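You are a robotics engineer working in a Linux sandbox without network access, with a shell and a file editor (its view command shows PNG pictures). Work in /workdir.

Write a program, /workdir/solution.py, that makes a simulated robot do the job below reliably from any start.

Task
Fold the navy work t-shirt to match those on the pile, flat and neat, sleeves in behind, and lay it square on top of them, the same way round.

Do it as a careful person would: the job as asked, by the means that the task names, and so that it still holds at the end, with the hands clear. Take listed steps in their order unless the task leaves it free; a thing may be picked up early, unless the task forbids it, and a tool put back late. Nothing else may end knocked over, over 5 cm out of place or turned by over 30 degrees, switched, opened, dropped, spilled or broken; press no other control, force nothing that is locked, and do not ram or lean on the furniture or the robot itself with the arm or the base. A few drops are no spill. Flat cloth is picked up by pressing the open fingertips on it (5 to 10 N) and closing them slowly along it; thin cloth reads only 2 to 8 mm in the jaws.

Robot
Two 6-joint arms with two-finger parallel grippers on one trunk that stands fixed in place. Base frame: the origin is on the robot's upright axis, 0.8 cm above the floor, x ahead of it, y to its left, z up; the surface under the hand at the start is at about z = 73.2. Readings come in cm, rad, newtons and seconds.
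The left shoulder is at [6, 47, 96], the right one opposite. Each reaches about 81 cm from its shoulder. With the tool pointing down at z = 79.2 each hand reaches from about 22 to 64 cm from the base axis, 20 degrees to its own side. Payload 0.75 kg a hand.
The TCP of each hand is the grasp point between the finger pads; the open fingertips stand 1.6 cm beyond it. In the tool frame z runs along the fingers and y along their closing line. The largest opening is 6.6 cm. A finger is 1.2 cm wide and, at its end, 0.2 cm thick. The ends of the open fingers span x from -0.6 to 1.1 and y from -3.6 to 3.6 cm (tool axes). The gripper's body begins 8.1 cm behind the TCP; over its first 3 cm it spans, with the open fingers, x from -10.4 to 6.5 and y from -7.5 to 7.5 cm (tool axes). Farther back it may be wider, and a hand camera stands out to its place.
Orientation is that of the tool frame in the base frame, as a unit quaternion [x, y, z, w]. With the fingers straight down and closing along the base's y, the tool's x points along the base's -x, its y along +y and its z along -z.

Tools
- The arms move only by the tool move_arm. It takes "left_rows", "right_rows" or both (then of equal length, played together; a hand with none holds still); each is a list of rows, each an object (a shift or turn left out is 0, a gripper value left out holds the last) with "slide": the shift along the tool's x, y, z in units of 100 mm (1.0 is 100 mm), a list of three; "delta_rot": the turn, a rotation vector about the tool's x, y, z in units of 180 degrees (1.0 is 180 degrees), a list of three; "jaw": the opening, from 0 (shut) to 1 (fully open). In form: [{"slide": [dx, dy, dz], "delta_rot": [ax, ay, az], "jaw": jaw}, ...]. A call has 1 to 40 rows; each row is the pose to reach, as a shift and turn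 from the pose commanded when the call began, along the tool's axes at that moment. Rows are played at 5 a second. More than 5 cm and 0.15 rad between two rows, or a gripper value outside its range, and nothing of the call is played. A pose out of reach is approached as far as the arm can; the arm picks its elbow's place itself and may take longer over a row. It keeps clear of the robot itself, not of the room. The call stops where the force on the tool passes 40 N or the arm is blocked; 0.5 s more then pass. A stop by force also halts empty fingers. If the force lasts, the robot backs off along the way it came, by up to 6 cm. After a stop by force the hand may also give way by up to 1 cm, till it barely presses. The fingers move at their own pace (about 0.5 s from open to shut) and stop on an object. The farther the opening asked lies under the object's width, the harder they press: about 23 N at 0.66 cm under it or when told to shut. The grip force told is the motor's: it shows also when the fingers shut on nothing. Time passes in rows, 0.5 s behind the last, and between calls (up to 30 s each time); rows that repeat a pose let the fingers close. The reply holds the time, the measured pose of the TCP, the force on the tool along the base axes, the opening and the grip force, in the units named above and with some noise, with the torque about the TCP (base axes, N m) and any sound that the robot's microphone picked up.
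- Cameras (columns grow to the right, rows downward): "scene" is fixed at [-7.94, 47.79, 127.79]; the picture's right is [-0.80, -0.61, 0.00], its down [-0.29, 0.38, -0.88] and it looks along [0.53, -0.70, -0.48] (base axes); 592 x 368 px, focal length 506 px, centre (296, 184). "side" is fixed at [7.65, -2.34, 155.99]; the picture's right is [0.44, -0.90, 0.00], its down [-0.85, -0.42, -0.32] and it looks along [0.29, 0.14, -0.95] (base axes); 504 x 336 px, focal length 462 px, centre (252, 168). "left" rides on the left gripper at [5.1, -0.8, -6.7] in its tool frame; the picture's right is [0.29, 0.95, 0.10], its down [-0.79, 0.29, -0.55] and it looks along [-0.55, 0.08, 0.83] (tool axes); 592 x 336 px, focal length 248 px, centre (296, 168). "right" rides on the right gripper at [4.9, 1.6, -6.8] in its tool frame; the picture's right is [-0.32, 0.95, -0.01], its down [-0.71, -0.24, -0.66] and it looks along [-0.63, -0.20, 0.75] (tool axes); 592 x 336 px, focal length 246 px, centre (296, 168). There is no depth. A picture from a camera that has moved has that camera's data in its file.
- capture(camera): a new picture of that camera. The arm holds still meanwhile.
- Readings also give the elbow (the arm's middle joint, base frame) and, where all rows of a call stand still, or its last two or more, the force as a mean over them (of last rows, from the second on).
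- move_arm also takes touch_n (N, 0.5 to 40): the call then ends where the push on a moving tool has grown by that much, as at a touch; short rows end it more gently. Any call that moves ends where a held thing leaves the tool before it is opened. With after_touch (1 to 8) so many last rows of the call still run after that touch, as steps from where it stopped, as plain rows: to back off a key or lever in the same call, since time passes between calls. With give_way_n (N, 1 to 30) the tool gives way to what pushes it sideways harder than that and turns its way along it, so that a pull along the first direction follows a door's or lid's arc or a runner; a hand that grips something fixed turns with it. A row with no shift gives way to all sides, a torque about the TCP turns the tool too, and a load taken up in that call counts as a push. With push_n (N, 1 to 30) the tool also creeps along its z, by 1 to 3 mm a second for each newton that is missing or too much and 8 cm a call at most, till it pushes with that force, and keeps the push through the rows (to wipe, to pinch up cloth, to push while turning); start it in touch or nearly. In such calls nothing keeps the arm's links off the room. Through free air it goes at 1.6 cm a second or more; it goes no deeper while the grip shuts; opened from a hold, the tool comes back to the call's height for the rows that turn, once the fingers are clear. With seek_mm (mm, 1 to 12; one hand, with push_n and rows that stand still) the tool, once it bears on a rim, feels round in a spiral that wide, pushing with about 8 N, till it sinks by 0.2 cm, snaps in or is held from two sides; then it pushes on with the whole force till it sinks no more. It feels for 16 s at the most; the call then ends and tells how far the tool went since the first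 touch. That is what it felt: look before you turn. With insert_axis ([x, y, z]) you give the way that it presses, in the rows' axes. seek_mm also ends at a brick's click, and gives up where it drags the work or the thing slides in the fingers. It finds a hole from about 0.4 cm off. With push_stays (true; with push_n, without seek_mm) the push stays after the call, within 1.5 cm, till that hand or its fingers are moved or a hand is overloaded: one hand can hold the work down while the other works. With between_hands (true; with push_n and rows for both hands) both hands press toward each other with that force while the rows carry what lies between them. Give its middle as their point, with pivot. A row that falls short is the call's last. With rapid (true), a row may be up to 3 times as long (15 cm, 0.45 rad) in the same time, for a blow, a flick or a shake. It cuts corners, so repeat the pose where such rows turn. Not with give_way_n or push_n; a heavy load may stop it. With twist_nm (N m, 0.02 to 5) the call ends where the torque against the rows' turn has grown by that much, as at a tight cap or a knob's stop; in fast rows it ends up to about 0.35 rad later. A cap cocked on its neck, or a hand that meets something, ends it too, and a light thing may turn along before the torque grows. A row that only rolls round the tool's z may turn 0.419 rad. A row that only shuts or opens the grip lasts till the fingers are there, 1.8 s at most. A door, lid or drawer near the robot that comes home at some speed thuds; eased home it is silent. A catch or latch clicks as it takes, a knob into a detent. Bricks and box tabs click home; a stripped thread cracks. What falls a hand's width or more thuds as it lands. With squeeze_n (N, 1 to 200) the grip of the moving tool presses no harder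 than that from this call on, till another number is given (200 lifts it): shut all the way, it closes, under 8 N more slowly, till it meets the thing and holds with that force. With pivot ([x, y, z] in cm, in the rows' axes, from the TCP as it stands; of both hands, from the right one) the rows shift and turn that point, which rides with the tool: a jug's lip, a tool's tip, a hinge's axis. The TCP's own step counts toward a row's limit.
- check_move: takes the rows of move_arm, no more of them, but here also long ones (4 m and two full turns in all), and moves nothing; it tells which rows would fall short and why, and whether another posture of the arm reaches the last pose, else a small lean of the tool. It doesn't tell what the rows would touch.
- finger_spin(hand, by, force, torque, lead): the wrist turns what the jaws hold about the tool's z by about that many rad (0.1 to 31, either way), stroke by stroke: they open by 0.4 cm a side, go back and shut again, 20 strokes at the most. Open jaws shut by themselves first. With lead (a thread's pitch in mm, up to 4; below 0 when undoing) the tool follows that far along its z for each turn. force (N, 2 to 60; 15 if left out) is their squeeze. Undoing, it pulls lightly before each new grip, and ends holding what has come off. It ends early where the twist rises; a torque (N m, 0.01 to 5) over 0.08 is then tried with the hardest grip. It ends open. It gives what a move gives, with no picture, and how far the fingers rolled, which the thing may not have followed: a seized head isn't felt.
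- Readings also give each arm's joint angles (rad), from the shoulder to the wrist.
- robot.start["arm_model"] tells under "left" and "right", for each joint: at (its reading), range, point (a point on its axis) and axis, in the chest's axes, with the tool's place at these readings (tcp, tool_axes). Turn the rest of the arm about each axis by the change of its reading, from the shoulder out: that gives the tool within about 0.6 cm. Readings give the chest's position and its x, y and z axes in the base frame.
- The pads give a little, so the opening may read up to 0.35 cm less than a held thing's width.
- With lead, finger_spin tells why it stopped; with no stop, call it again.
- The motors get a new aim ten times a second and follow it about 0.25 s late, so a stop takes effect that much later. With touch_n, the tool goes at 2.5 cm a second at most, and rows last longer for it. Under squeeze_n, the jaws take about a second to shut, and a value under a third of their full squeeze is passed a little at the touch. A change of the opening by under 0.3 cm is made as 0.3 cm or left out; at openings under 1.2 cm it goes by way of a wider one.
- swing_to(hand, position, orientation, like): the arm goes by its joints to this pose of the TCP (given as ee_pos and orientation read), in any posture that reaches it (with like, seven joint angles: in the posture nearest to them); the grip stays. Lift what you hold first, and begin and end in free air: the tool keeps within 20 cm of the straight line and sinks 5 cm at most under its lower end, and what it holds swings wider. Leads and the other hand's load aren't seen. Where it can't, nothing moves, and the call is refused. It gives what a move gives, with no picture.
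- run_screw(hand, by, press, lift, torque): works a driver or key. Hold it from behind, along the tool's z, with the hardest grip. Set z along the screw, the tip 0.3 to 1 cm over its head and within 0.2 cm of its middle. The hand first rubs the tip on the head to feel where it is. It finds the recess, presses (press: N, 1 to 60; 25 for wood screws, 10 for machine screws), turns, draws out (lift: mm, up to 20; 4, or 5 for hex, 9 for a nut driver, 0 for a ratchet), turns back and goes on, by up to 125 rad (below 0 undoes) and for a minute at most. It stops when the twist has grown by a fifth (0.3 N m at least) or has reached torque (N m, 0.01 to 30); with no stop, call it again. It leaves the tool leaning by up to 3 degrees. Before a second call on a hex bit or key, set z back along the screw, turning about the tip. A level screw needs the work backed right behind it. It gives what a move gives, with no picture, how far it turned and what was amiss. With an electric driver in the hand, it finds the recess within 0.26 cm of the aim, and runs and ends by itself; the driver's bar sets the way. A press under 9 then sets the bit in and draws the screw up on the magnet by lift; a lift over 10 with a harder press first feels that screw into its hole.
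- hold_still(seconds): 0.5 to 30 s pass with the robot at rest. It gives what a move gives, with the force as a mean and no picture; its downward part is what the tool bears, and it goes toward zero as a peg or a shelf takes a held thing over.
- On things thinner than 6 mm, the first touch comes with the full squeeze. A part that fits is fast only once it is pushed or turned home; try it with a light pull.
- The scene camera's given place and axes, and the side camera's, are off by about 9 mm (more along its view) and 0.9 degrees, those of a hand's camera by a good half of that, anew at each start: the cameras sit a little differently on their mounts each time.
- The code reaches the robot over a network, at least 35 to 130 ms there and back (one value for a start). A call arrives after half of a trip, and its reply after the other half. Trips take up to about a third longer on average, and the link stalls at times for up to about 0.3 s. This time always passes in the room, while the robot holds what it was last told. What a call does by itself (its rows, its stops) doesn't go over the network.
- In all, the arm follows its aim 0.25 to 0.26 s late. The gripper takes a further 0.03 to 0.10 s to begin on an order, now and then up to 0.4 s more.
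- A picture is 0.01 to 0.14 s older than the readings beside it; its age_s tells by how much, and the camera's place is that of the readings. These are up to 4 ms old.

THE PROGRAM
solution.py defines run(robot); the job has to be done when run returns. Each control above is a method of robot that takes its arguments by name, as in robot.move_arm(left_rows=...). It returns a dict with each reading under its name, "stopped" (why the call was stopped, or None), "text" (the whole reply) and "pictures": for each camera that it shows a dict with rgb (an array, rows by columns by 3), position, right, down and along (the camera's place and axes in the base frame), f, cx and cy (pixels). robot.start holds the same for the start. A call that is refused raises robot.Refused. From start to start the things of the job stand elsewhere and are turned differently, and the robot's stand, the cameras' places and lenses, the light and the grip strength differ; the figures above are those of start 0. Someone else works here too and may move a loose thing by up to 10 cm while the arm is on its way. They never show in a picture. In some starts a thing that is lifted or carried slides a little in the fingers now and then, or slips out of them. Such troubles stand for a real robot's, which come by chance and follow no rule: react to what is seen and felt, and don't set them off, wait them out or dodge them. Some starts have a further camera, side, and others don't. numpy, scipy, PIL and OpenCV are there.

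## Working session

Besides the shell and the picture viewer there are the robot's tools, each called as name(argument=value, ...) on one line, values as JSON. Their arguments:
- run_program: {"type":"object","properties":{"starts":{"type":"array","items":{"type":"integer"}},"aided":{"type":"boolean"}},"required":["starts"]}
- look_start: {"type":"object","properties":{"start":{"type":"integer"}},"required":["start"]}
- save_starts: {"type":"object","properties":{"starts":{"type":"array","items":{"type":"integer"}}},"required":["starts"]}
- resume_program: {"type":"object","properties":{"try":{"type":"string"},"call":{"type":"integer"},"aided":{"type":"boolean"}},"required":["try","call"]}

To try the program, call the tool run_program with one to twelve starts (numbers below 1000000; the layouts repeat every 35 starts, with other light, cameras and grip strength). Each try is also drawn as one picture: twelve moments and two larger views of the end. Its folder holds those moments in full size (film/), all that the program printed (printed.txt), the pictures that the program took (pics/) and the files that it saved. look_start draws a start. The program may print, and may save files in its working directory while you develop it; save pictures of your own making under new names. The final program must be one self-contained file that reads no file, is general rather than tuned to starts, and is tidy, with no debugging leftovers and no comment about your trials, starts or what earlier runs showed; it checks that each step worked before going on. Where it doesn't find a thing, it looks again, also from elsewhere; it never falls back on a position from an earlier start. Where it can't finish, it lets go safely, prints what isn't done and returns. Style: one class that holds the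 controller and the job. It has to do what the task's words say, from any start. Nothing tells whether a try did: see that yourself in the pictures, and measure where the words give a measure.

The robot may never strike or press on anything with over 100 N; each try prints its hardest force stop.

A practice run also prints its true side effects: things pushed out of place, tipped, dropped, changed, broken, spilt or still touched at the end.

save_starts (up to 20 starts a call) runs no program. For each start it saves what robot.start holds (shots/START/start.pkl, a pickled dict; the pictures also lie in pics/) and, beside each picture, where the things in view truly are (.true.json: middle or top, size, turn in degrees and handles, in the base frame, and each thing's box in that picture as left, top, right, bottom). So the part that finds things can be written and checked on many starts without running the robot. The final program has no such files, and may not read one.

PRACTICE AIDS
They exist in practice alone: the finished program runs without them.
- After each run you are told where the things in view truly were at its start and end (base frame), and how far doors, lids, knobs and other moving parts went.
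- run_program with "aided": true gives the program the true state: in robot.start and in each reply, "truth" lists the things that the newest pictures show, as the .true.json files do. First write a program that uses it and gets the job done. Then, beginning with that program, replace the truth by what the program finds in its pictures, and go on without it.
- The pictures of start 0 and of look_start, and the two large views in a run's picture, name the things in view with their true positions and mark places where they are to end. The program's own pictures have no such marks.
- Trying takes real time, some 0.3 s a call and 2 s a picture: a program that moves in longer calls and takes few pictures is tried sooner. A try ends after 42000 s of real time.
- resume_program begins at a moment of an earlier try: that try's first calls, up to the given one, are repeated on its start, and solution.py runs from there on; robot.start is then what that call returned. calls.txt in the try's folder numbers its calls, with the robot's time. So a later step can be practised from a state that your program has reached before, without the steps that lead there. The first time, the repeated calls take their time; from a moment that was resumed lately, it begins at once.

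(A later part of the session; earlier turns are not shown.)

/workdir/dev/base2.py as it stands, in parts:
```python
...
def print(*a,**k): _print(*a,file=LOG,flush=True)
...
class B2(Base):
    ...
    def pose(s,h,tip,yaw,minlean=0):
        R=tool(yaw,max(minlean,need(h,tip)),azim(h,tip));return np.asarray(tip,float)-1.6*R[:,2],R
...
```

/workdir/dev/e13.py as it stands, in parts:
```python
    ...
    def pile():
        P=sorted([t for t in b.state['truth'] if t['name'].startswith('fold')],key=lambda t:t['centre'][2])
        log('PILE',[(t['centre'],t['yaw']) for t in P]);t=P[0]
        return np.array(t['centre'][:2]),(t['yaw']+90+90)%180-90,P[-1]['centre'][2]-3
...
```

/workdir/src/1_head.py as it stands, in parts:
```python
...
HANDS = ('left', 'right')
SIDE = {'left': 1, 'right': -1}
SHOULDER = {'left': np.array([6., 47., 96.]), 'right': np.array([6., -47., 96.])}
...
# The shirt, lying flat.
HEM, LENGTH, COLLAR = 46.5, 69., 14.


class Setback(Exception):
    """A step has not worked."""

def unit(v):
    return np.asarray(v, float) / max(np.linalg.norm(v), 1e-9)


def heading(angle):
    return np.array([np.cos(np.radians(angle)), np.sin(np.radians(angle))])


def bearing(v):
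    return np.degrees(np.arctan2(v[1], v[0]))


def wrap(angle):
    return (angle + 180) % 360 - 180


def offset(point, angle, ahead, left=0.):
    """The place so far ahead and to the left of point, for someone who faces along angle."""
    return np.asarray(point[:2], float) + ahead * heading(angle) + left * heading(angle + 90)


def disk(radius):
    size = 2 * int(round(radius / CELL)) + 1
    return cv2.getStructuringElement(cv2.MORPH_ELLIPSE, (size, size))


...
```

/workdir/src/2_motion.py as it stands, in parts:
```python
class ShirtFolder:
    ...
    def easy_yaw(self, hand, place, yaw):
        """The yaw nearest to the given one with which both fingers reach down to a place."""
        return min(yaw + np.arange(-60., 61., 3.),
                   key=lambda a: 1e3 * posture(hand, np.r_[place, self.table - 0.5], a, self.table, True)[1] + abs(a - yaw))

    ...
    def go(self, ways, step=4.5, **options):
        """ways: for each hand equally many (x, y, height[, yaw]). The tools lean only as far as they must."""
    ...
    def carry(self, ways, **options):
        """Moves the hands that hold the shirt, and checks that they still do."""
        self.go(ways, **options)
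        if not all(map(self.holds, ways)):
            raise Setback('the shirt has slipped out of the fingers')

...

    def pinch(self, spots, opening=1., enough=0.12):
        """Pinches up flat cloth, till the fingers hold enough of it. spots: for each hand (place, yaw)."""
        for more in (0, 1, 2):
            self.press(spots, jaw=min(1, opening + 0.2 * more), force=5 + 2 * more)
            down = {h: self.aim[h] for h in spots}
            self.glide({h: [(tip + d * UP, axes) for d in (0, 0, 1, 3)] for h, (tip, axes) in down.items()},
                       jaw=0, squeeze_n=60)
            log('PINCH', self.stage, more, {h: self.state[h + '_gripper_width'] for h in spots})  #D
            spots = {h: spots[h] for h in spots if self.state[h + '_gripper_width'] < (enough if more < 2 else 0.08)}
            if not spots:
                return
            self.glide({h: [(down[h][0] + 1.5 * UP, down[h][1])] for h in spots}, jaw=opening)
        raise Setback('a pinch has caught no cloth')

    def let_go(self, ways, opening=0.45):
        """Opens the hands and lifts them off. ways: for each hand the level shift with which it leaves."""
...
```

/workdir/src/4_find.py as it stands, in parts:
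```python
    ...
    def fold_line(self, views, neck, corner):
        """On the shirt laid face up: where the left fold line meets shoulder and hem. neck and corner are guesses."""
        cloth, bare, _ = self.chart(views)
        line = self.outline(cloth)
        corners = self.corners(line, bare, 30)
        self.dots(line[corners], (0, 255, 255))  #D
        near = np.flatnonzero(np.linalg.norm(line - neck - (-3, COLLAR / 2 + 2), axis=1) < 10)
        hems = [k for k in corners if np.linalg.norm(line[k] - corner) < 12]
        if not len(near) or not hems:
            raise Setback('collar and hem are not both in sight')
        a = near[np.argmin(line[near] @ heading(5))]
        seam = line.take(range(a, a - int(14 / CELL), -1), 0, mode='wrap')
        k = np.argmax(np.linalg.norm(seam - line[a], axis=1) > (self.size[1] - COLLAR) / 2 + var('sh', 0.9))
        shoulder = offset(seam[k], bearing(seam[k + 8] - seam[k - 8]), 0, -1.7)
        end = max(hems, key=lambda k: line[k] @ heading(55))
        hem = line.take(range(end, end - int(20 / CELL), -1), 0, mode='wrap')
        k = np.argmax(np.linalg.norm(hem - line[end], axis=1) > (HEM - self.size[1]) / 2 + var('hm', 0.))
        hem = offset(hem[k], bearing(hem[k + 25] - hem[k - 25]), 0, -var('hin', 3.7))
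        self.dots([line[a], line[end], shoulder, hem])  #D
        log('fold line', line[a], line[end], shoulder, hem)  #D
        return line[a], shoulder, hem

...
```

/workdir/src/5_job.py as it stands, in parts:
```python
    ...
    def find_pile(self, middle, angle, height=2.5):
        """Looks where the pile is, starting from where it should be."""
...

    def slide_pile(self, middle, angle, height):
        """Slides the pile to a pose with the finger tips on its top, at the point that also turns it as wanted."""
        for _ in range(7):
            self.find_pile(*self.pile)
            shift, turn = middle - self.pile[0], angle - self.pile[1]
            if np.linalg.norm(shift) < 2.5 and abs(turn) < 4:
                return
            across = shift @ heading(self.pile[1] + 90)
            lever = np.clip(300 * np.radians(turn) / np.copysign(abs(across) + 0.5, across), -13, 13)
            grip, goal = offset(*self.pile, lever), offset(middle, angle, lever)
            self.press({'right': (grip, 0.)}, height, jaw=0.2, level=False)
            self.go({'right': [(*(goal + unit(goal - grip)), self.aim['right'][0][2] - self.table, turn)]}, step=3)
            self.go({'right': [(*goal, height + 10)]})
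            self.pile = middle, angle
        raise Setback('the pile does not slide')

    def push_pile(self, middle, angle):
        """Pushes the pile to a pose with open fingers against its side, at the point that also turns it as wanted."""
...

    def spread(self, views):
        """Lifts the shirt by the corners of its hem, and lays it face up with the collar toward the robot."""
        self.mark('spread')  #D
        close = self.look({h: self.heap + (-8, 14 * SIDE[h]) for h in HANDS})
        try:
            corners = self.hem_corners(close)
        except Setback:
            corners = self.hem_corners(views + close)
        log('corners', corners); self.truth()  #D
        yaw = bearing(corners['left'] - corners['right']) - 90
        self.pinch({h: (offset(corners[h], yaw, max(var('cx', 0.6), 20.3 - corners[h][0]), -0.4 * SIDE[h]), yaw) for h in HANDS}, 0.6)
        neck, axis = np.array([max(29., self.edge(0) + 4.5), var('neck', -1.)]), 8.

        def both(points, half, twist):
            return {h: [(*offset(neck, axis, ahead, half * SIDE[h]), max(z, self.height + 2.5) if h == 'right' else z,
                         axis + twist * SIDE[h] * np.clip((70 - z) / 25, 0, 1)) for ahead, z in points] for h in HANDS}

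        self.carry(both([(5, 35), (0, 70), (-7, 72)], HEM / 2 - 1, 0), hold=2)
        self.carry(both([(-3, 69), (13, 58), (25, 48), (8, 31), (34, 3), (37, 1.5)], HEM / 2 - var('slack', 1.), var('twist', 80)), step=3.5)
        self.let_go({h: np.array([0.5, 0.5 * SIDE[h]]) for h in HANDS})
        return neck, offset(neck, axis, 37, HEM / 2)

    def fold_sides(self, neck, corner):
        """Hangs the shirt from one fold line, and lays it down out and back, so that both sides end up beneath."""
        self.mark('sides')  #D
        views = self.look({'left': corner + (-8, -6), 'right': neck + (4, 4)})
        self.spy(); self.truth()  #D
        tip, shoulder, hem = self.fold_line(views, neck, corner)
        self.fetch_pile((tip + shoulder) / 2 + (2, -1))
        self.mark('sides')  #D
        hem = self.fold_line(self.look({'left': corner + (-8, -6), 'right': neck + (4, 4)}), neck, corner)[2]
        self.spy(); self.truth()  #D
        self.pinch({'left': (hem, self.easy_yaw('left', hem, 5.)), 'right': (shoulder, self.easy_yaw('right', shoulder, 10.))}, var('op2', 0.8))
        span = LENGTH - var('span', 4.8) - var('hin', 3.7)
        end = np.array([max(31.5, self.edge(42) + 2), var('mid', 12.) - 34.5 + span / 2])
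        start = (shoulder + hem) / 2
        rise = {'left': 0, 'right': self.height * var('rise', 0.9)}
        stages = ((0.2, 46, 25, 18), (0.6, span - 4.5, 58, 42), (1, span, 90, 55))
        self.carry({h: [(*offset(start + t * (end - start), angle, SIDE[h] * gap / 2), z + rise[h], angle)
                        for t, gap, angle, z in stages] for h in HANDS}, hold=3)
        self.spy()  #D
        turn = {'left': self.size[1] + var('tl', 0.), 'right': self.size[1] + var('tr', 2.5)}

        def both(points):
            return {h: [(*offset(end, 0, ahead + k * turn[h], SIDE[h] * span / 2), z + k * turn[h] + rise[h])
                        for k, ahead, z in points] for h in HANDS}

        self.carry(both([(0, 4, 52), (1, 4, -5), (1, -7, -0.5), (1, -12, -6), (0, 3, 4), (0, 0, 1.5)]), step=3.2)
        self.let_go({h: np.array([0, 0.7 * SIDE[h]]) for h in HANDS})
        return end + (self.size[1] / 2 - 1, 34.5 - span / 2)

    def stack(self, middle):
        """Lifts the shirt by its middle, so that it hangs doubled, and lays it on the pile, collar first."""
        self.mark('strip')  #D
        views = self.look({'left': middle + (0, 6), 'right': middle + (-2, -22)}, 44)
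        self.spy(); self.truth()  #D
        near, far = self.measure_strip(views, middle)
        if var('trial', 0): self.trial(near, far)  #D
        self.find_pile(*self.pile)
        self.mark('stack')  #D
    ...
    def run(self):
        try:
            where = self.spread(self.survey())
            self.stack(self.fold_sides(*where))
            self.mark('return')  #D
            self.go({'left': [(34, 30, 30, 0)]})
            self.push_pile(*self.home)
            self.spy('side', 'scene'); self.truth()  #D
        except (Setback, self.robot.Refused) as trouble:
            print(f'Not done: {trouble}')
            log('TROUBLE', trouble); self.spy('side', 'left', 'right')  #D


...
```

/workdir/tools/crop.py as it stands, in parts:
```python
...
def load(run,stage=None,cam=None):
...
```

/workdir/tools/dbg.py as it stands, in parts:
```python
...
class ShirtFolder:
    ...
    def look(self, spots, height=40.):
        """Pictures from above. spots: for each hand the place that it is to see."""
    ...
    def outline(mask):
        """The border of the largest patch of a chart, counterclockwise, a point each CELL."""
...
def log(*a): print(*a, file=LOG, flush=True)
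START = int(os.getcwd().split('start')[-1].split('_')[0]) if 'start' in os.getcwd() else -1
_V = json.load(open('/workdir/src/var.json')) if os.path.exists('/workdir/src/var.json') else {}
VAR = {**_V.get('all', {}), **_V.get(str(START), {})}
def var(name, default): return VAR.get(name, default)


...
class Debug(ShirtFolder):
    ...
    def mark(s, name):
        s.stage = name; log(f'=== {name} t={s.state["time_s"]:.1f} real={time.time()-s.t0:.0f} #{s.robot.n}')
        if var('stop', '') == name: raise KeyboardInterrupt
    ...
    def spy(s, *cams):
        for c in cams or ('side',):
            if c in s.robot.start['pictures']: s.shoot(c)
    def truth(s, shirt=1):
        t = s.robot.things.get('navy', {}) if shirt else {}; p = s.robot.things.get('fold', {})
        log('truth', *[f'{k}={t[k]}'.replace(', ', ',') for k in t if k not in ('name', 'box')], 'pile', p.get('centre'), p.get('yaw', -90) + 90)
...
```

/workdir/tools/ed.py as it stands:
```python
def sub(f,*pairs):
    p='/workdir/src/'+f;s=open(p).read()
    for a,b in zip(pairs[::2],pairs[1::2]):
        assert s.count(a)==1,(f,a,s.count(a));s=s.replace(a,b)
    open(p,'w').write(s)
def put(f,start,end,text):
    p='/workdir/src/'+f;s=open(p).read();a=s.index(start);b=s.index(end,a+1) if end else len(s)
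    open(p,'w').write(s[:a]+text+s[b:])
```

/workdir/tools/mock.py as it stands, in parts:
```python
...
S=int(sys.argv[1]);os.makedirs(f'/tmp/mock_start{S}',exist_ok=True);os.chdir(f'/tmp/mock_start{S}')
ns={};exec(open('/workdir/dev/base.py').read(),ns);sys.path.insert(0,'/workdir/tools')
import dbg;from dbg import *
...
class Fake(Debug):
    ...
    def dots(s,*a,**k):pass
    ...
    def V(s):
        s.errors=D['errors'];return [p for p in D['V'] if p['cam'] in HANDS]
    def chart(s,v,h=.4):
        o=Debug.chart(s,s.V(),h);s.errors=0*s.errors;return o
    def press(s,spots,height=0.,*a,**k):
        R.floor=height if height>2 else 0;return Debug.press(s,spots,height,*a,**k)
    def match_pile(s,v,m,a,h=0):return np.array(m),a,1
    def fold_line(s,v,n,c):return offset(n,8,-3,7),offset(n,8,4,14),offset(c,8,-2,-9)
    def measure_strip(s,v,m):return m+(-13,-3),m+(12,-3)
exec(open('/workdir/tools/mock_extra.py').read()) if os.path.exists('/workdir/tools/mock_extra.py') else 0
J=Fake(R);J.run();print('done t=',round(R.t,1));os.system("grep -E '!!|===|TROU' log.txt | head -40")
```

View /workdir/view/a.png

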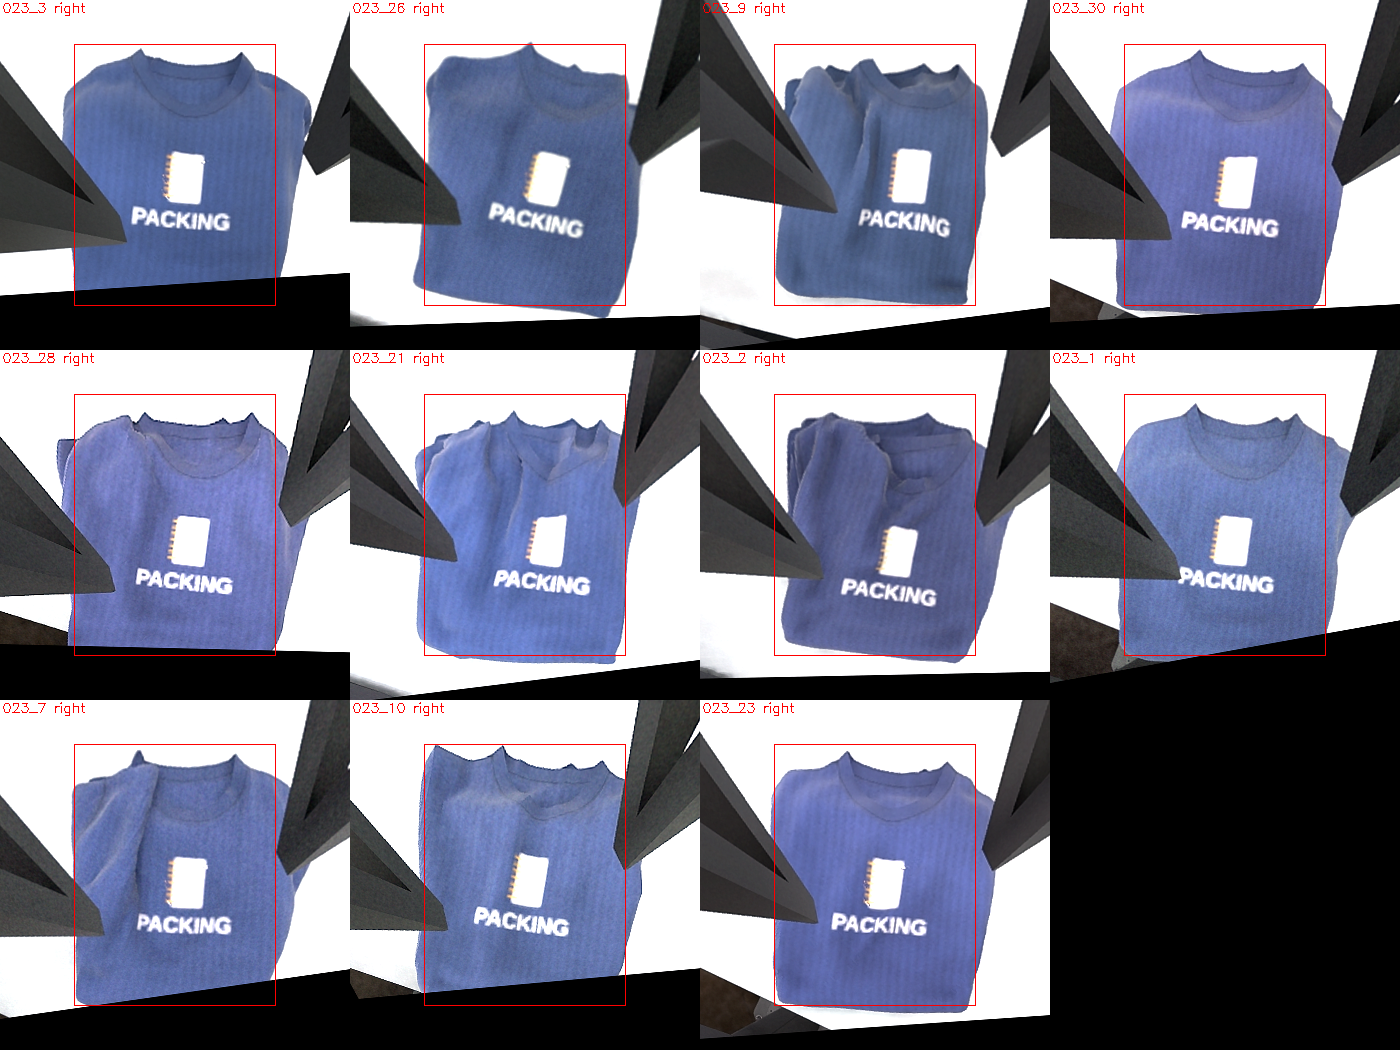

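View /workdir/view/b.png

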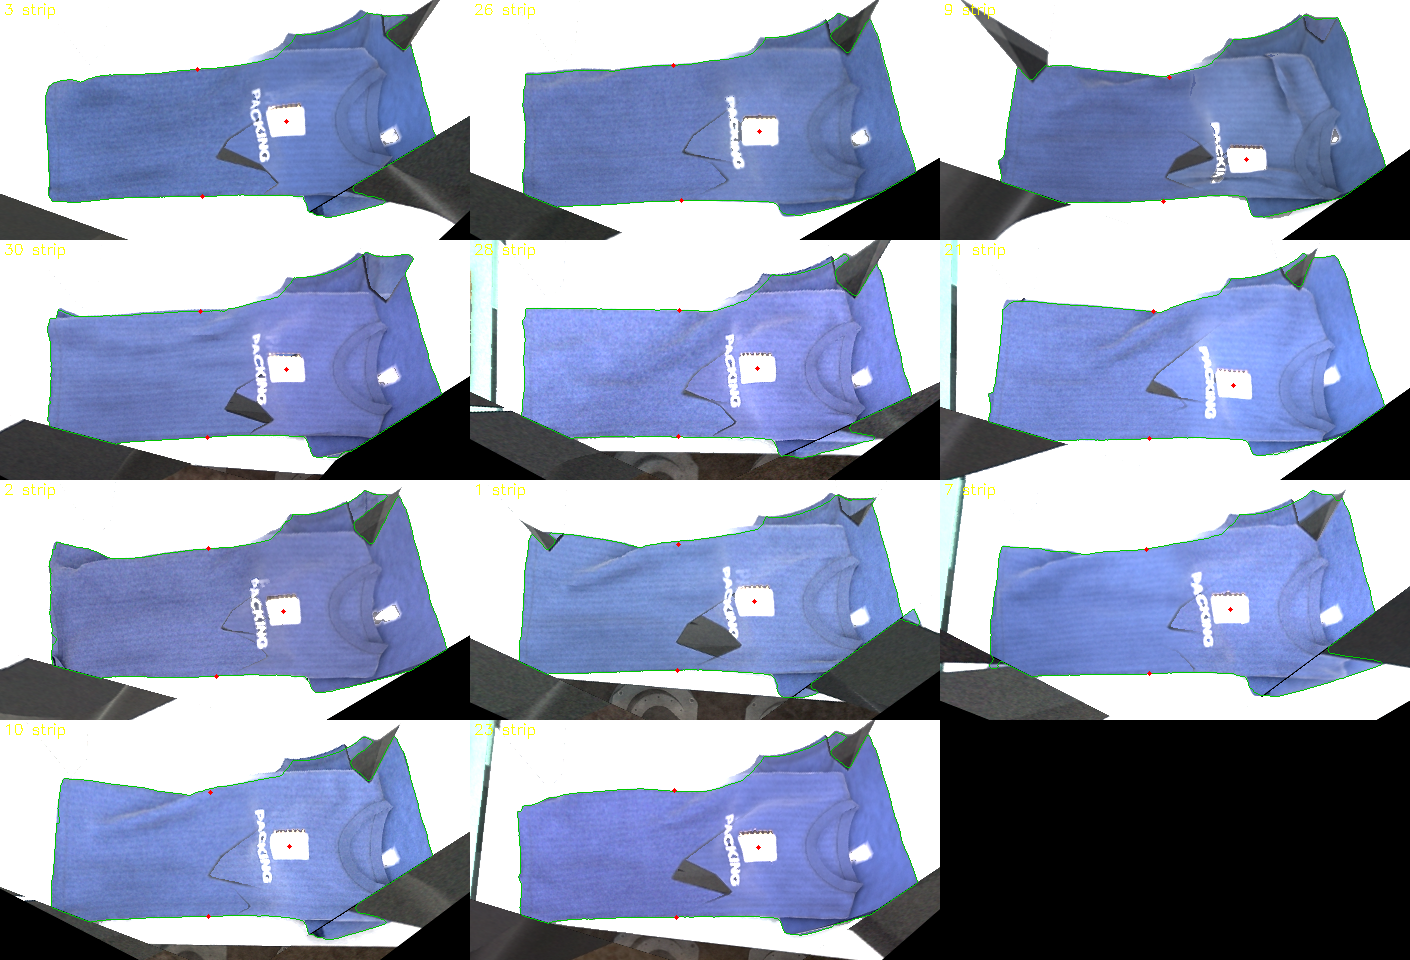

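```bash
cd /workdir && mkdir -p old && cp -r src old/src_023
python3 - <<'E'
import sys;sys.path.insert(0,'/workdir/tools')
from ed import *
sub('1_head.py','''HEM, LENGTH, COLLAR = 46.5, 69., 14.
''','''HEM, LENGTH, COLLAR = 46.5, 69., 14.

# The pile: its pose while the shirt is folded onto it, and the square of the mean radius of its friction on the table.
DOCK, FRICTION_AREA = (np.array([44.5, -21.5]), -90.), 175.
''','''def disk(radius):''','''def arc(start, end, share):
    """The pose at that share of the steady shift and turn from one pose, a (place, heading), to another."""
    shift, turn = end[0] - start[0], end[1] - start[1]
    chord = share * np.sinc(share * turn / 360) / np.sinc(turn / 360) * np.linalg.norm(shift)
    return offset(start[0], bearing(shift) + (share - 1) * turn / 2, chord), start[1] + share * turn


def local(points, place, angle):
    """How far points lie ahead and to the left of a place, for someone who faces along angle."""
    return (np.asarray(points) - place) @ np.array([heading(angle), heading(angle + 90)]).T


def disk(radius):''')
put('5_job.py','    def slide_pile','    def spread','''    def stroke(self, start, end, on_top):
        """The way (x, y, yaw) of finger tips that slide the pile along an arc, from its top or its side, and its cost."""
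        shift, turn = end[0] - start[0], end[1] - start[1]
        way = wrap(bearing(shift) - start[1] - turn / 2)
        lever = FRICTION_AREA * np.radians(turn) * np.sinc(turn / 360) / (np.linalg.norm(shift) + 0.01)
        if on_top:
            half, across, face = self.size / 2 - 3.5, heading(way - 90), 0
            grip = lever * half ** 2 * across / np.sum((half * across) ** 2)
            faults = list(abs(grip) - half)
        else:
            face = np.clip(90 * round(way / 90), -90, 90)
            back, half = self.size[::-1 if face else 1] / 2
            ahead, left = heading(way - face)
            aside = -(lever + back * left) / max(ahead, 0.1)
            grip = offset((0, 0), face, -back, np.clip(aside, 4.5 - half, half - 4.5))
            faults = [abs(aside) - half + 3.5, (abs(way - face) - 22) / 3]
        poses = [arc(start, end, t) for t in np.linspace(0, 1, 7)]
        path = np.array([(*offset(*pose, *grip), pose[1] + face) for pose in poses])
        out = path[:, :2] - SHOULDER['right'][:2]
        faults += [np.linalg.norm(out, axis=1).max() - (64 if on_top else 56), 27 - path[:, 0].min(),
                   (not on_top) * (abs(bearing(out.T) - path[:, 2]).max() - 160) / 3]
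        return path, 20 + np.linalg.norm(np.diff(path[:, :2], axis=0), axis=1).sum() + 30 * np.maximum(faults, 0).sum()

    def slide_pile(self, goal, on_top):
        """Slides the pile to a pose, stroke by stroke, looking after each where it has got to."""
        for _ in range(6):
            shift, turn = goal[0] - self.pile[0], goal[1] - self.pile[1]
            if np.linalg.norm(shift) < 2.5 and abs(turn) < (6 if on_top else 10):
                return
            plans = [(goal, *self.stroke(self.pile, goal, on_top))]
            for *aside, share in itertools.product(range(-12, 13, 2), range(-12, 13, 2), (0.2, 0.35, 0.5, 0.65, 0.8)):
                via = goal[0] - shift / 2 + aside, goal[1] - share * turn
                if self.home[0][1] - 5 < via[0][1] < DOCK[0][1] + 2 and via[0][0] > self.edge(via[0][1]) + 17:
                    path, cost = self.stroke(self.pile, via, on_top)
                    plans.append((via, path, cost + self.stroke(via, goal, on_top)[1]))
            end, path, cost = min(plans, key=lambda plan: plan[2])
            log('stroke', self.pile, end, 'cost %.0f' % cost, path[[0, -1]].ravel())  #D
            if on_top:
                self.press({'right': (path[0, :2], 0.)}, self.height, jaw=0.2, level=False)
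                path[-1, :2] += unit(path[-1, :2] - path[-2, :2])
                z = self.aim['right'][0][2] - self.table
                self.go({'right': [(x, y, z) for x, y, _ in path[1:]]}, step=3)
                self.go({'right': [(*path[-1, :2], 14)]})
            else:
                first, last = ((*offset(p, p[2], -5.5),) for p in path[[0, -1]])
                self.go({'right': [(*first, 18, path[0, 2]), (*first, 2), *((x, y, 2, yaw) for x, y, yaw in path),
                                   (*last, 3), (*last, 18)]}, step=3, jaw=1)
            self.find_pile(*end, 2.5 if on_top else 5)
        raise Setback('the pile does not slide to its place')

    def fetch_pile(self, pin):
        """Brings the pile to where both hands reach it, while the left hand keeps the shirt in its place."""
        self.mark('fetch')  #D
        self.go({'right': [(36, -22, 28)]})
        self.press({'left': (pin, 20.)}, level=False)
        self.slide_pile(DOCK, True)
        self.go({'left': [(*pin, 12)]})

''')
sub('5_job.py','''        end = np.array([max(31.5, self.edge(42) + 2), var('mid', 12.) - 34.5 + span / 2])
''','''        end = offset(*self.pile, self.size[0] / 2 + var('over', -1.) - span / 2, var('near', 0.9) - self.size[1] / 2)
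        out = self.pile[1] + 90
''',"(1, span, 90, 55))","(1, span, out + 90, 55))","offset(end, 0, ahead + k","offset(end, out, ahead + k",
'''        return end + (self.size[1] / 2 - 1, 34.5 - span / 2)
''','',"var('tl', 0.)","var('tl', 2.)","var('tr', 2.5)","var('tr', 3.5)","var('neck', -1.)","var('neck', 0.5)","var('hin', 3.7)","var('hin', 3.)")
put('5_job.py','    def stack','    def run','''    def tuck_hem(self):
        """Lifts the shirt at the last fold, draws its lower half onto the pile, and lays the upper half back over it."""
        self.mark('strip')  #D
        angle = self.pile[1]
        fold = offset(*self.pile, -self.size[0] / 2)
        views = self.look({'left': offset(fold, angle, -14), 'right': offset(fold, angle, 21)}, 44)
        self.spy(); self.truth()  #D
        ahead, near, far = self.measure_strip(views)
        self.mark('stack')  #D
        inset = var('inset', 2.2)
        aside = {'left': max(near + inset, 1.5 - self.size[1] / 2), 'right': min(far - inset, self.size[1] / 2 - 1.5)}
        spots = {h: offset(fold, angle, ahead, aside[h]) for h in HANDS}
        yaws = {'left': self.easy_yaw('left', spots['left'], angle + 90), 'right': angle + 98}
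        self.go({'right': [(*spots['right'], 22, yaws['right'])]})
        self.pinch({h: (spots[h], yaws[h]) for h in HANDS}, enough=0.47, height=self.height)
        half, centre = (aside['right'] - aside['left']) / 2 + var('taut', 0.8), (aside['right'] + aside['left'] - near - far) / 2

        def both(points):
            return {h: [(*offset(fold, angle, u, centre - half * SIDE[h]), self.height + z) for u, z in points] for h in HANDS}

        lift = var('lift', 21)
        self.carry(both([(ahead + 2, 6), (min(ahead + 0.8 * lift, 22), lift + 1.5)]), step=3, hold=1)
        self.spy('side', 'scene'); self.truth()  #D
        self.carry(both([(4, 5.5), (var('end', 0.5), 3)]), step=2.5)
        self.spy()  #D
        self.let_go({h: offset((0, 0), angle, -1.2, -0.6 * SIDE[h]) for h in HANDS})
        self.mark('check')  #D
        self.go({'left': [(34, 30, 30, 0)]})
        self.match_pile(self.look({'right': offset(*self.pile, -7)}, 44) + self.look({'right': offset(*self.pile, 7)}, 44), *self.pile, 5); self.truth()  #D

''')
sub('5_job.py','''            self.stack(self.fold_sides(*where))
''','''            self.fold_sides(*where)
            self.tuck_hem()
''','''            self.go({'left': [(34, 30, 30, 0)]})
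            self.push_pile(*self.home)''','''            self.slide_pile(self.home, False)''')
sub('2_motion.py','def pinch(self, spots, opening=1., enough=0.12):','def pinch(self, spots, opening=1., enough=0.12, height=0.):','self.press(spots, jaw=min','self.press(spots, height, jaw=min')
sub('4_find.py',"var('hm', 0.)","var('hm', 1.7)","var('hin', 3.7)","var('hin', 3.)")
put('4_find.py','    def measure_strip',None,'''    def measure_strip(self, views):
        """Where the last fold is to go, from the middle of the pile's folded end: how far ahead, and its ends' offsets."""
        origin = offset(*self.pile, -self.size[0] / 2), self.pile[1]
        badge = self.badge(self.chart(views, self.height + 1.5)[2])
        if badge is None:
            raise Setback('the print is not on top')
        badge = local(badge, *origin)
        line = local(self.outline(self.chart(views, 1.5)[0]), *origin)
        sides = line[abs(line[:, 0] + 5) < 2, 1]
        near, far = np.median(sides[sides < 0]), np.median(sides[sides > 0])
        ahead = badge[0] - self.badge_to_fold - var('fold', 0.5)
        log('strip', badge, 'ahead %.1f near %.1f far %.1f hem %.1f collar %.1f' % (ahead, near, far, line[:, 0].min(), line[:, 0].max()), 'hem sides', line[line[:, 0] < -12, 1].min().round(1), line[line[:, 0] < -12, 1].max().round(1))  #D
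        self.dots([offset(*origin, *p) for p in (badge, (ahead, near), (ahead, far))]); self.dots([offset(*self.pile, *(self.size / 2 * s)) for s in ((1, 1), (1, -1), (-1, -1), (-1, 1))], closed=True)  #D
        return max(ahead, 3.8), near, far

''')
import json
S=[5,3,26,9,30,28,21,2,1,7,10,23];V={'all':{}}
for i,s in enumerate(S):
    V[str(s)]=dict(tl=[1,2.5][i%2],inset=[2,3.2][i//2%2],lift=[21,18,24][i%3])
json.dump(V,open('/workdir/src/var.json','w'))
p='/workdir/tools/mock.py';s=open(p).read()
s=s.replace("def measure_strip(s,v,m):return m+(-13,-3),m+(12,-3)","def measure_strip(s,v):return 4.5,-13.3,12.7").replace("!!|===|TROU","!!|===|TROU|^stroke")
open(p,'w').write(s)
E
tools/build.sh; for s in 5 9 26 21 28 23 1; do echo $s; python3 tools/mock.py $s; done 2>&1 | grep -v === | sed 's/array//g; s/np.float64//g' | cut -c1-200 | head -90; python3 -c "
import pickle;d=pickle.load(open('/workdir/shots/0/start.pkl','rb'));print([j['range'] for j in d['arm_model']['right']['joints']] if 'joints' in d['arm_model']['right'] else d['arm_model']['right'])"
```

```text
5
stroke (([ 55.39, -36.07]), (-7.431434631347656)) (([ 53.95, -28.79]), (-36.33043251037598)) cost 78 [ 43.58 -38.6   -7.43  42.38 -25.3  -36.33]
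stroke (([ 53.95, -28.79]), (-36.33043251037598)) (([ 44.5, -21.5]), -90.0) cost 45 [ 55.14 -42.48 -36.33  34.17 -30.57 -90.  ]
  !! strain right [ 56.3  -10.43  84.2 ] 0.00015490993462918823
stroke (([ 44.5, -21.5]), -90.0) (([ 49.95, -34.79]), (-23.945147705078124)) cost 84 [ 35.13  -3.93 -90.    30.09 -36.22 -23.95]
stroke (([ 49.95, -34.79]), (-23.945147705078124)) (([ 55.39, -36.07]), (-7.431434631347656)) cost 30 [ 30.09 -36.22 -23.95  36.76 -43.1   -7.43]
stack hands close 3.9 (4, 5, 2, 17, (([32., -2., 93.]), ([-0., -0., -1.])), (([57., -3., 93.]), ([ 0.4,  0.3, -0.8])))
check hands close 3.6 (0, 8, 2, 17, (([32.,  2., 94.]), ([-0., -0., -1.])), (([57., -3., 93.]), ([ 0.4,  0.3, -0.8])))
done t= 159.8
9
stroke (([ 52.02, -33.41]), (8.130091667175293)) (([ 56.26, -23.46]), (-40.93495416641235)) cost 85 [ 38.62 -34.47   8.13  46.68 -14.03 -40.93]
stroke (([ 56.26, -23.46]), (-40.93495416641235)) (([ 44.5, -21.5]), -90.0) cost 43 [ 62.38 -34.42 -40.93  40.22 -33.31 -90.  ]
stroke (([ 44.5, -21.5]), -90.0) (([ 50.26, -37.46]), (-11.495926666259766)) cost 117 [ 36.89  -3.84 -90.    31.43 -41.39 -11.5 ]
stroke (([ 50.26, -37.46]), (-11.495926666259766)) (([ 51.14, -31.43]), (4.204888000488281)) cost 52 [ 54.09 -52.4   78.5   58.87 -44.78  94.2 ]
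stack hands close 3.2 (11, 12, 4, 16, (([34., -4., 83.]), ([-0., -0., -1.])), (([55., -5., 83.]), ([ 0.2,  0.2, -1. ])))
stack hands close 3.1 (4, 5, 2, 17, (([33., -2., 93.]), ([-0., -0., -1.])), (([56., -2., 92.]), ([ 0.3,  0.3, -0.9])))
check hands close 1.9 (0, 8, 2, 17, (([33.,  2., 94.]), ([-0., -0., -1.])), (([56., -2., 92.]), ([ 0.3,  0.3, -0.9])))
done t= 165.3
26
stroke (([ 41.7, -41.5]), (0.0)) (([ 44.5, -21.5]), -90.0) cost 81 [ 29.92 -46.23   0.    39.77  -9.72 -90.  ]
stroke (([ 44.5, -21.5]), -90.0) (([ 47.1, -33.5]), (-31.499999999999996)) cost 102 [ 35.37  -3.8  -90.    27.24 -32.04 -31.5 ]
stroke (([ 47.1, -33.5]), (-31.499999999999996)) (([ 41.7, -41.5]), (0.0)) cost 36 [  49.42  -18.66 -121.5    35.92  -27.64  -90.  ]
stack hands close 3.2 (13, 14, 4, 16, (([34., -4., 83.]), ([ 0.,  0., -1.])), (([55., -5., 83.]), ([ 0.2,  0.2, -1. ])))
stack hands close 3.1 (4, 5, 2, 17, (([33., -2., 93.]), ([ 0.,  0., -1.])), (([56., -2., 93.]), ([ 0.3,  0.3, -0.9])))
check hands close 1.9 (0, 8, 2, 17, (([33.,  2., 94.]), ([ 0.,  0., -1.])), (([56., -2., 93.]), ([ 0.3,  0.3, -0.9])))
done t= 160.5
21
stroke (([ 49.03, -52.71]), (-5.194450378417969)) (([ 44.5, -21.5]), -90.0) cost 66 [ 42.33 -56.89  -5.19  39.73 -15.21 -90.  ]
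stroke (([ 44.5, -21.5]), -90.0) (([ 48.76, -41.11]), (-34.87639274597168)) cost 91 [ 41.02  -3.63 -90.    32.11 -33.74 -34.88]
stroke (([ 48.76, -41.11]), (-34.87639274597168)) (([ 49.03, -52.71]), (-5.194450378417969)) cost 38 [  45.69  -22.14 -124.88   36.96  -37.75  -95.19]
stack hands close 4.0 (9, 10, 4, 17, (([34., -8., 82.]), ([ 0.3,  0. , -0.9])), (([54., -8., 82.]), ([ 0.2,  0. , -1. ])))
stack hands close 4.0 (1, 3, 4, 17, (([34., -8., 81.]), ([ 0.3,  0. , -0.9])), (([54., -8., 81.]), ([ 0.2,  0. , -1. ])))
stack hands close 3.9 (0, 1, 4, 17, (([34., -8., 79.]), ([ 0.3,  0. , -0.9])), (([54., -8., 79.]), ([ 0.2,  0. , -1. ])))
stack hands close 3.9 (0, 4, 4, 17, (([34., -8., 79.]), ([ 0.3,  0. , -0.9])), (([54., -8., 79.]), ([ 0.2,  0. , -1. ])))
stack hands close 3.9 (0, 1, 4, 17, (([34., -8., 81.]), ([ 0.3,  0. , -0.9])), (([54., -8., 81.]), ([ 0.2,  0. , -1. ])))
stack hands close 4.0 (4, 5, 4, 17, (([34., -8., 82.]), ([ 0.3,  0. , -0.9])), (([54., -8., 82.]), ([ 0.2,  0. , -1. ])))
stack hands close 4.0 (1, 3, 4, 17, (([34., -8., 81.]), ([ 0.3,  0. , -0.9])), (([54., -8., 81.]), ([ 0.2,  0. , -1. ])))
stack hands close 3.9 (0, 1, 4, 17, (([34., -8., 79.]), ([ 0.3,  0. , -0.9])), (([54., -8., 79.]), ([ 0.2,  0. , -1. ])))
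stack hands close 3.9 (0, 4, 4, 17, (([34., -8., 79.]), ([ 0.3,  0. , -0.9])), (([54., -8., 79.]), ([ 0.2,  0. , -1. ])))
stack hands close 3.9 (0, 1, 4, 17, (([34., -8., 81.]), ([ 0.3,  0. , -0.9])), (([54., -8., 81.]), ([ 0.2,  0. , -1. ])))
stack hands close 4.0 (4, 5, 4, 17, (([34., -8., 82.]), ([ 0.3,  0. , -0.9])), (([54., -8., 82.]), ([ 0.2,  0. , -1. ])))
stack hands close 4.0 (1, 3, 4, 17, (([34., -8., 81.]), ([ 0.3,  0. , -0.9])), (([54., -8., 81.]), ([ 0.2,  0. , -1. ])))
stack hands close 4.0 (0, 1, 4, 17, (([34., -8., 79.]), ([ 0.3,  0. , -0.9])), (([54., -8., 79.]), ([ 0.2,  0. , -1. ])))
stack hands close 4.0 (0, 4, 4, 17, (([34., -8., 79.]), ([ 0.3,  0. , -0.9])), (([54., -8., 79.]), ([ 0.2,  0. , -1. ])))
stack hands close 4.0 (0, 12, 4, 17, (([34., -9., 83.]), ([ 0.3, -0.1, -1. ])), (([54., -9., 83.]), ([ 0.1,  0. , -1. ])))
stack hands close 3.2 (11, 12, 4, 16, (([34., -4., 83.]), ([-0., -0., -1.])), (([55., -4., 83.]), ([ 0.2,  0.2, -1. ])))
stack hands close 2.7 (4, 5, 2, 17, (([33., -2., 93.]), ([-0., -0., -1.])), (([56., -2., 92.]), ([ 0.4,  0.3, -0.9])))
check hands close 2.0 (0, 8, 2, 17, (([33.,  2., 94.]), ([-0., -0., -1.])), (([56., -2., 92.]), ([ 0.4,  0.3, -0.9])))
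done t= 159.7
28
stroke (([ 52.56, -53.12]), (19.983121871948242)) (([ 44.5, -21.5]), -90.0) cost 75 [ 46.92 -60.38  19.98  39.61 -13.72 -90.  ]
stroke (([ 44.5, -21.5]), -90.0) (([ 52.53, -41.31]), (-18.51097078323364)) cost 101 [ 39.03  -3.55 -90.    33.77 -40.8  -18.51]
stroke (([ 52.53, -41.31]), (-18.51097078323364)) (([ 52.56, -53.12]), (19.983121871948242)) cost 41 [  47.9   -24.87 -108.51   38.7   -43.14  -70.02]
stack limit right [56.5 -3.2 85.8] None 60.60942383172818
stack hands close 3.9 (4, 5, 2, 17, (([31., -2., 93.]), ([-0., -0., -1.])), (([57., -2., 93.]), ([ 0.4,  0.4, -0.8])))
check hands close 3.6 (0, 8, 2, 17, (([32.,  2., 95.]), ([-0., -0., -1.])), (([57., -2., 93.]), ([ 0.4,  0.4, -0.8])))
done t= 161.7
23
stroke (([ 46.17, -45.53]), (-19.56378936767578)) (([ 44.5, -21.5]), -90.0) cost 56 [ 38.   -48.76 -19.56  38.72 -14.88 -90.  ]
stroke (([ 44.5, -21.5]), -90.0) (([ 47.34, -39.52]), (-33.651031494140625)) cost 81 [ 41.06  -3.85 -90.    30.74 -32.6  -33.65]
stroke (([ 47.34, -39.52]), (-33.651031494140625)) (([ 46.17, -45.53]), (-19.56378936767578)) cost 29 [  45.72  -21.86 -123.65   40.31  -28.8  -109.56]
stack hands close 3.9 (2, 14, 3, 17, (([ 34., -10.,  87.]), ([ 0.1, -0.2, -1. ])), (([ 55., -11.,  87.]), ([ 0.1,  0.1, -1. ])))
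stack hands close 3.2 (13, 14, 4, 16, (([34., -4., 84.]), ([-0.,  0., -1.])), (([55., -5., 84.]), ([ 0.2,  0.2, -1. ])))
stack hands close 2.7 (4, 5, 2, 17, (([33., -2., 94.]), ([-0.,  0., -1.])), (([56., -2., 94.]), ([ 0.4,  0.3, -0.9])))
check hands close 2.1 (0, 8, 2, 17, (([33.,  2., 96.]), ([-0.,  0., -1.])), (([56., -2., 94.]), ([ 0.4,  0.3, -0.9])))
done t= 156.8
1
stroke (([ 59.74, -39.27]), (6.009007930755615)) (([ 44.5, -21.5]), -90.0) cost 82 [ 58.26 -50.35   6.01  33.64 -18.87 -90.  ]
stroke (([ 44.5, -21.5]), -90.0) (([ 59.74, -39.27]), (6.009007930755615)) cost 72 [ 35.58  -3.95 -90.    43.22 -49.98   6.01]
stack hands close 3.9 (4, 5, 2, 17, (([31., -2., 93.]), ([ 0.,  0., -1.])), (([57., -3., 93.]), ([ 0.4,  0.3, -0.8])))
check hands close 3.6 (0, 8, 2, 17, (([32.,  2., 94.]), ([ 0.,  0., -1.])), (([57., -3., 93.]), ([ 0.4,  0.3, -0.8])))
done t= 149.0
{'at': [1.04667, 0.20944, 0.0, 1.24163, 0.00262, 1.71322, 1.04109], 'range': [[-3.05433, 3.05433], [-1.81514, 1.22173], [0.0, 0.0], [0.03491, 3.10669], [-3.05433, 3.05433], [-1.8326, 2.19911], [-3.05433, 3.05433]], 'point': [[6.0, -47.0, -4.81], [6.0, -47.0, 0.0], [6.0, -47.0, 0.0], [12.04, -36.56, 28.11], [21.97, -19.37, 30.5], [26.94, -10.77, 31.69], [26.8, -10.96, 21.22]], 'axis': [[0.0, 0.0, 1.0], [-0.8658, 0.5004, 0.0], [0.0, 0.0, 0.0], [-0.8658, 0.5004, 0.0], [0.4969, 0.8596, 0.1195], [-0.8659, 0.5002, 0.0026], [-0.0136, -0.0183, -0.9997]], 'slides': [False, False, False, False, False, False, False], 'tcp': [26.68, -11.14, 11.72], 'tool_axes': [[-0.9999, -0.005, 0.0129], [-0.0052, 0.9998, -0.0183], [-0.0128, -0.0183, -0.9998]]}
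```

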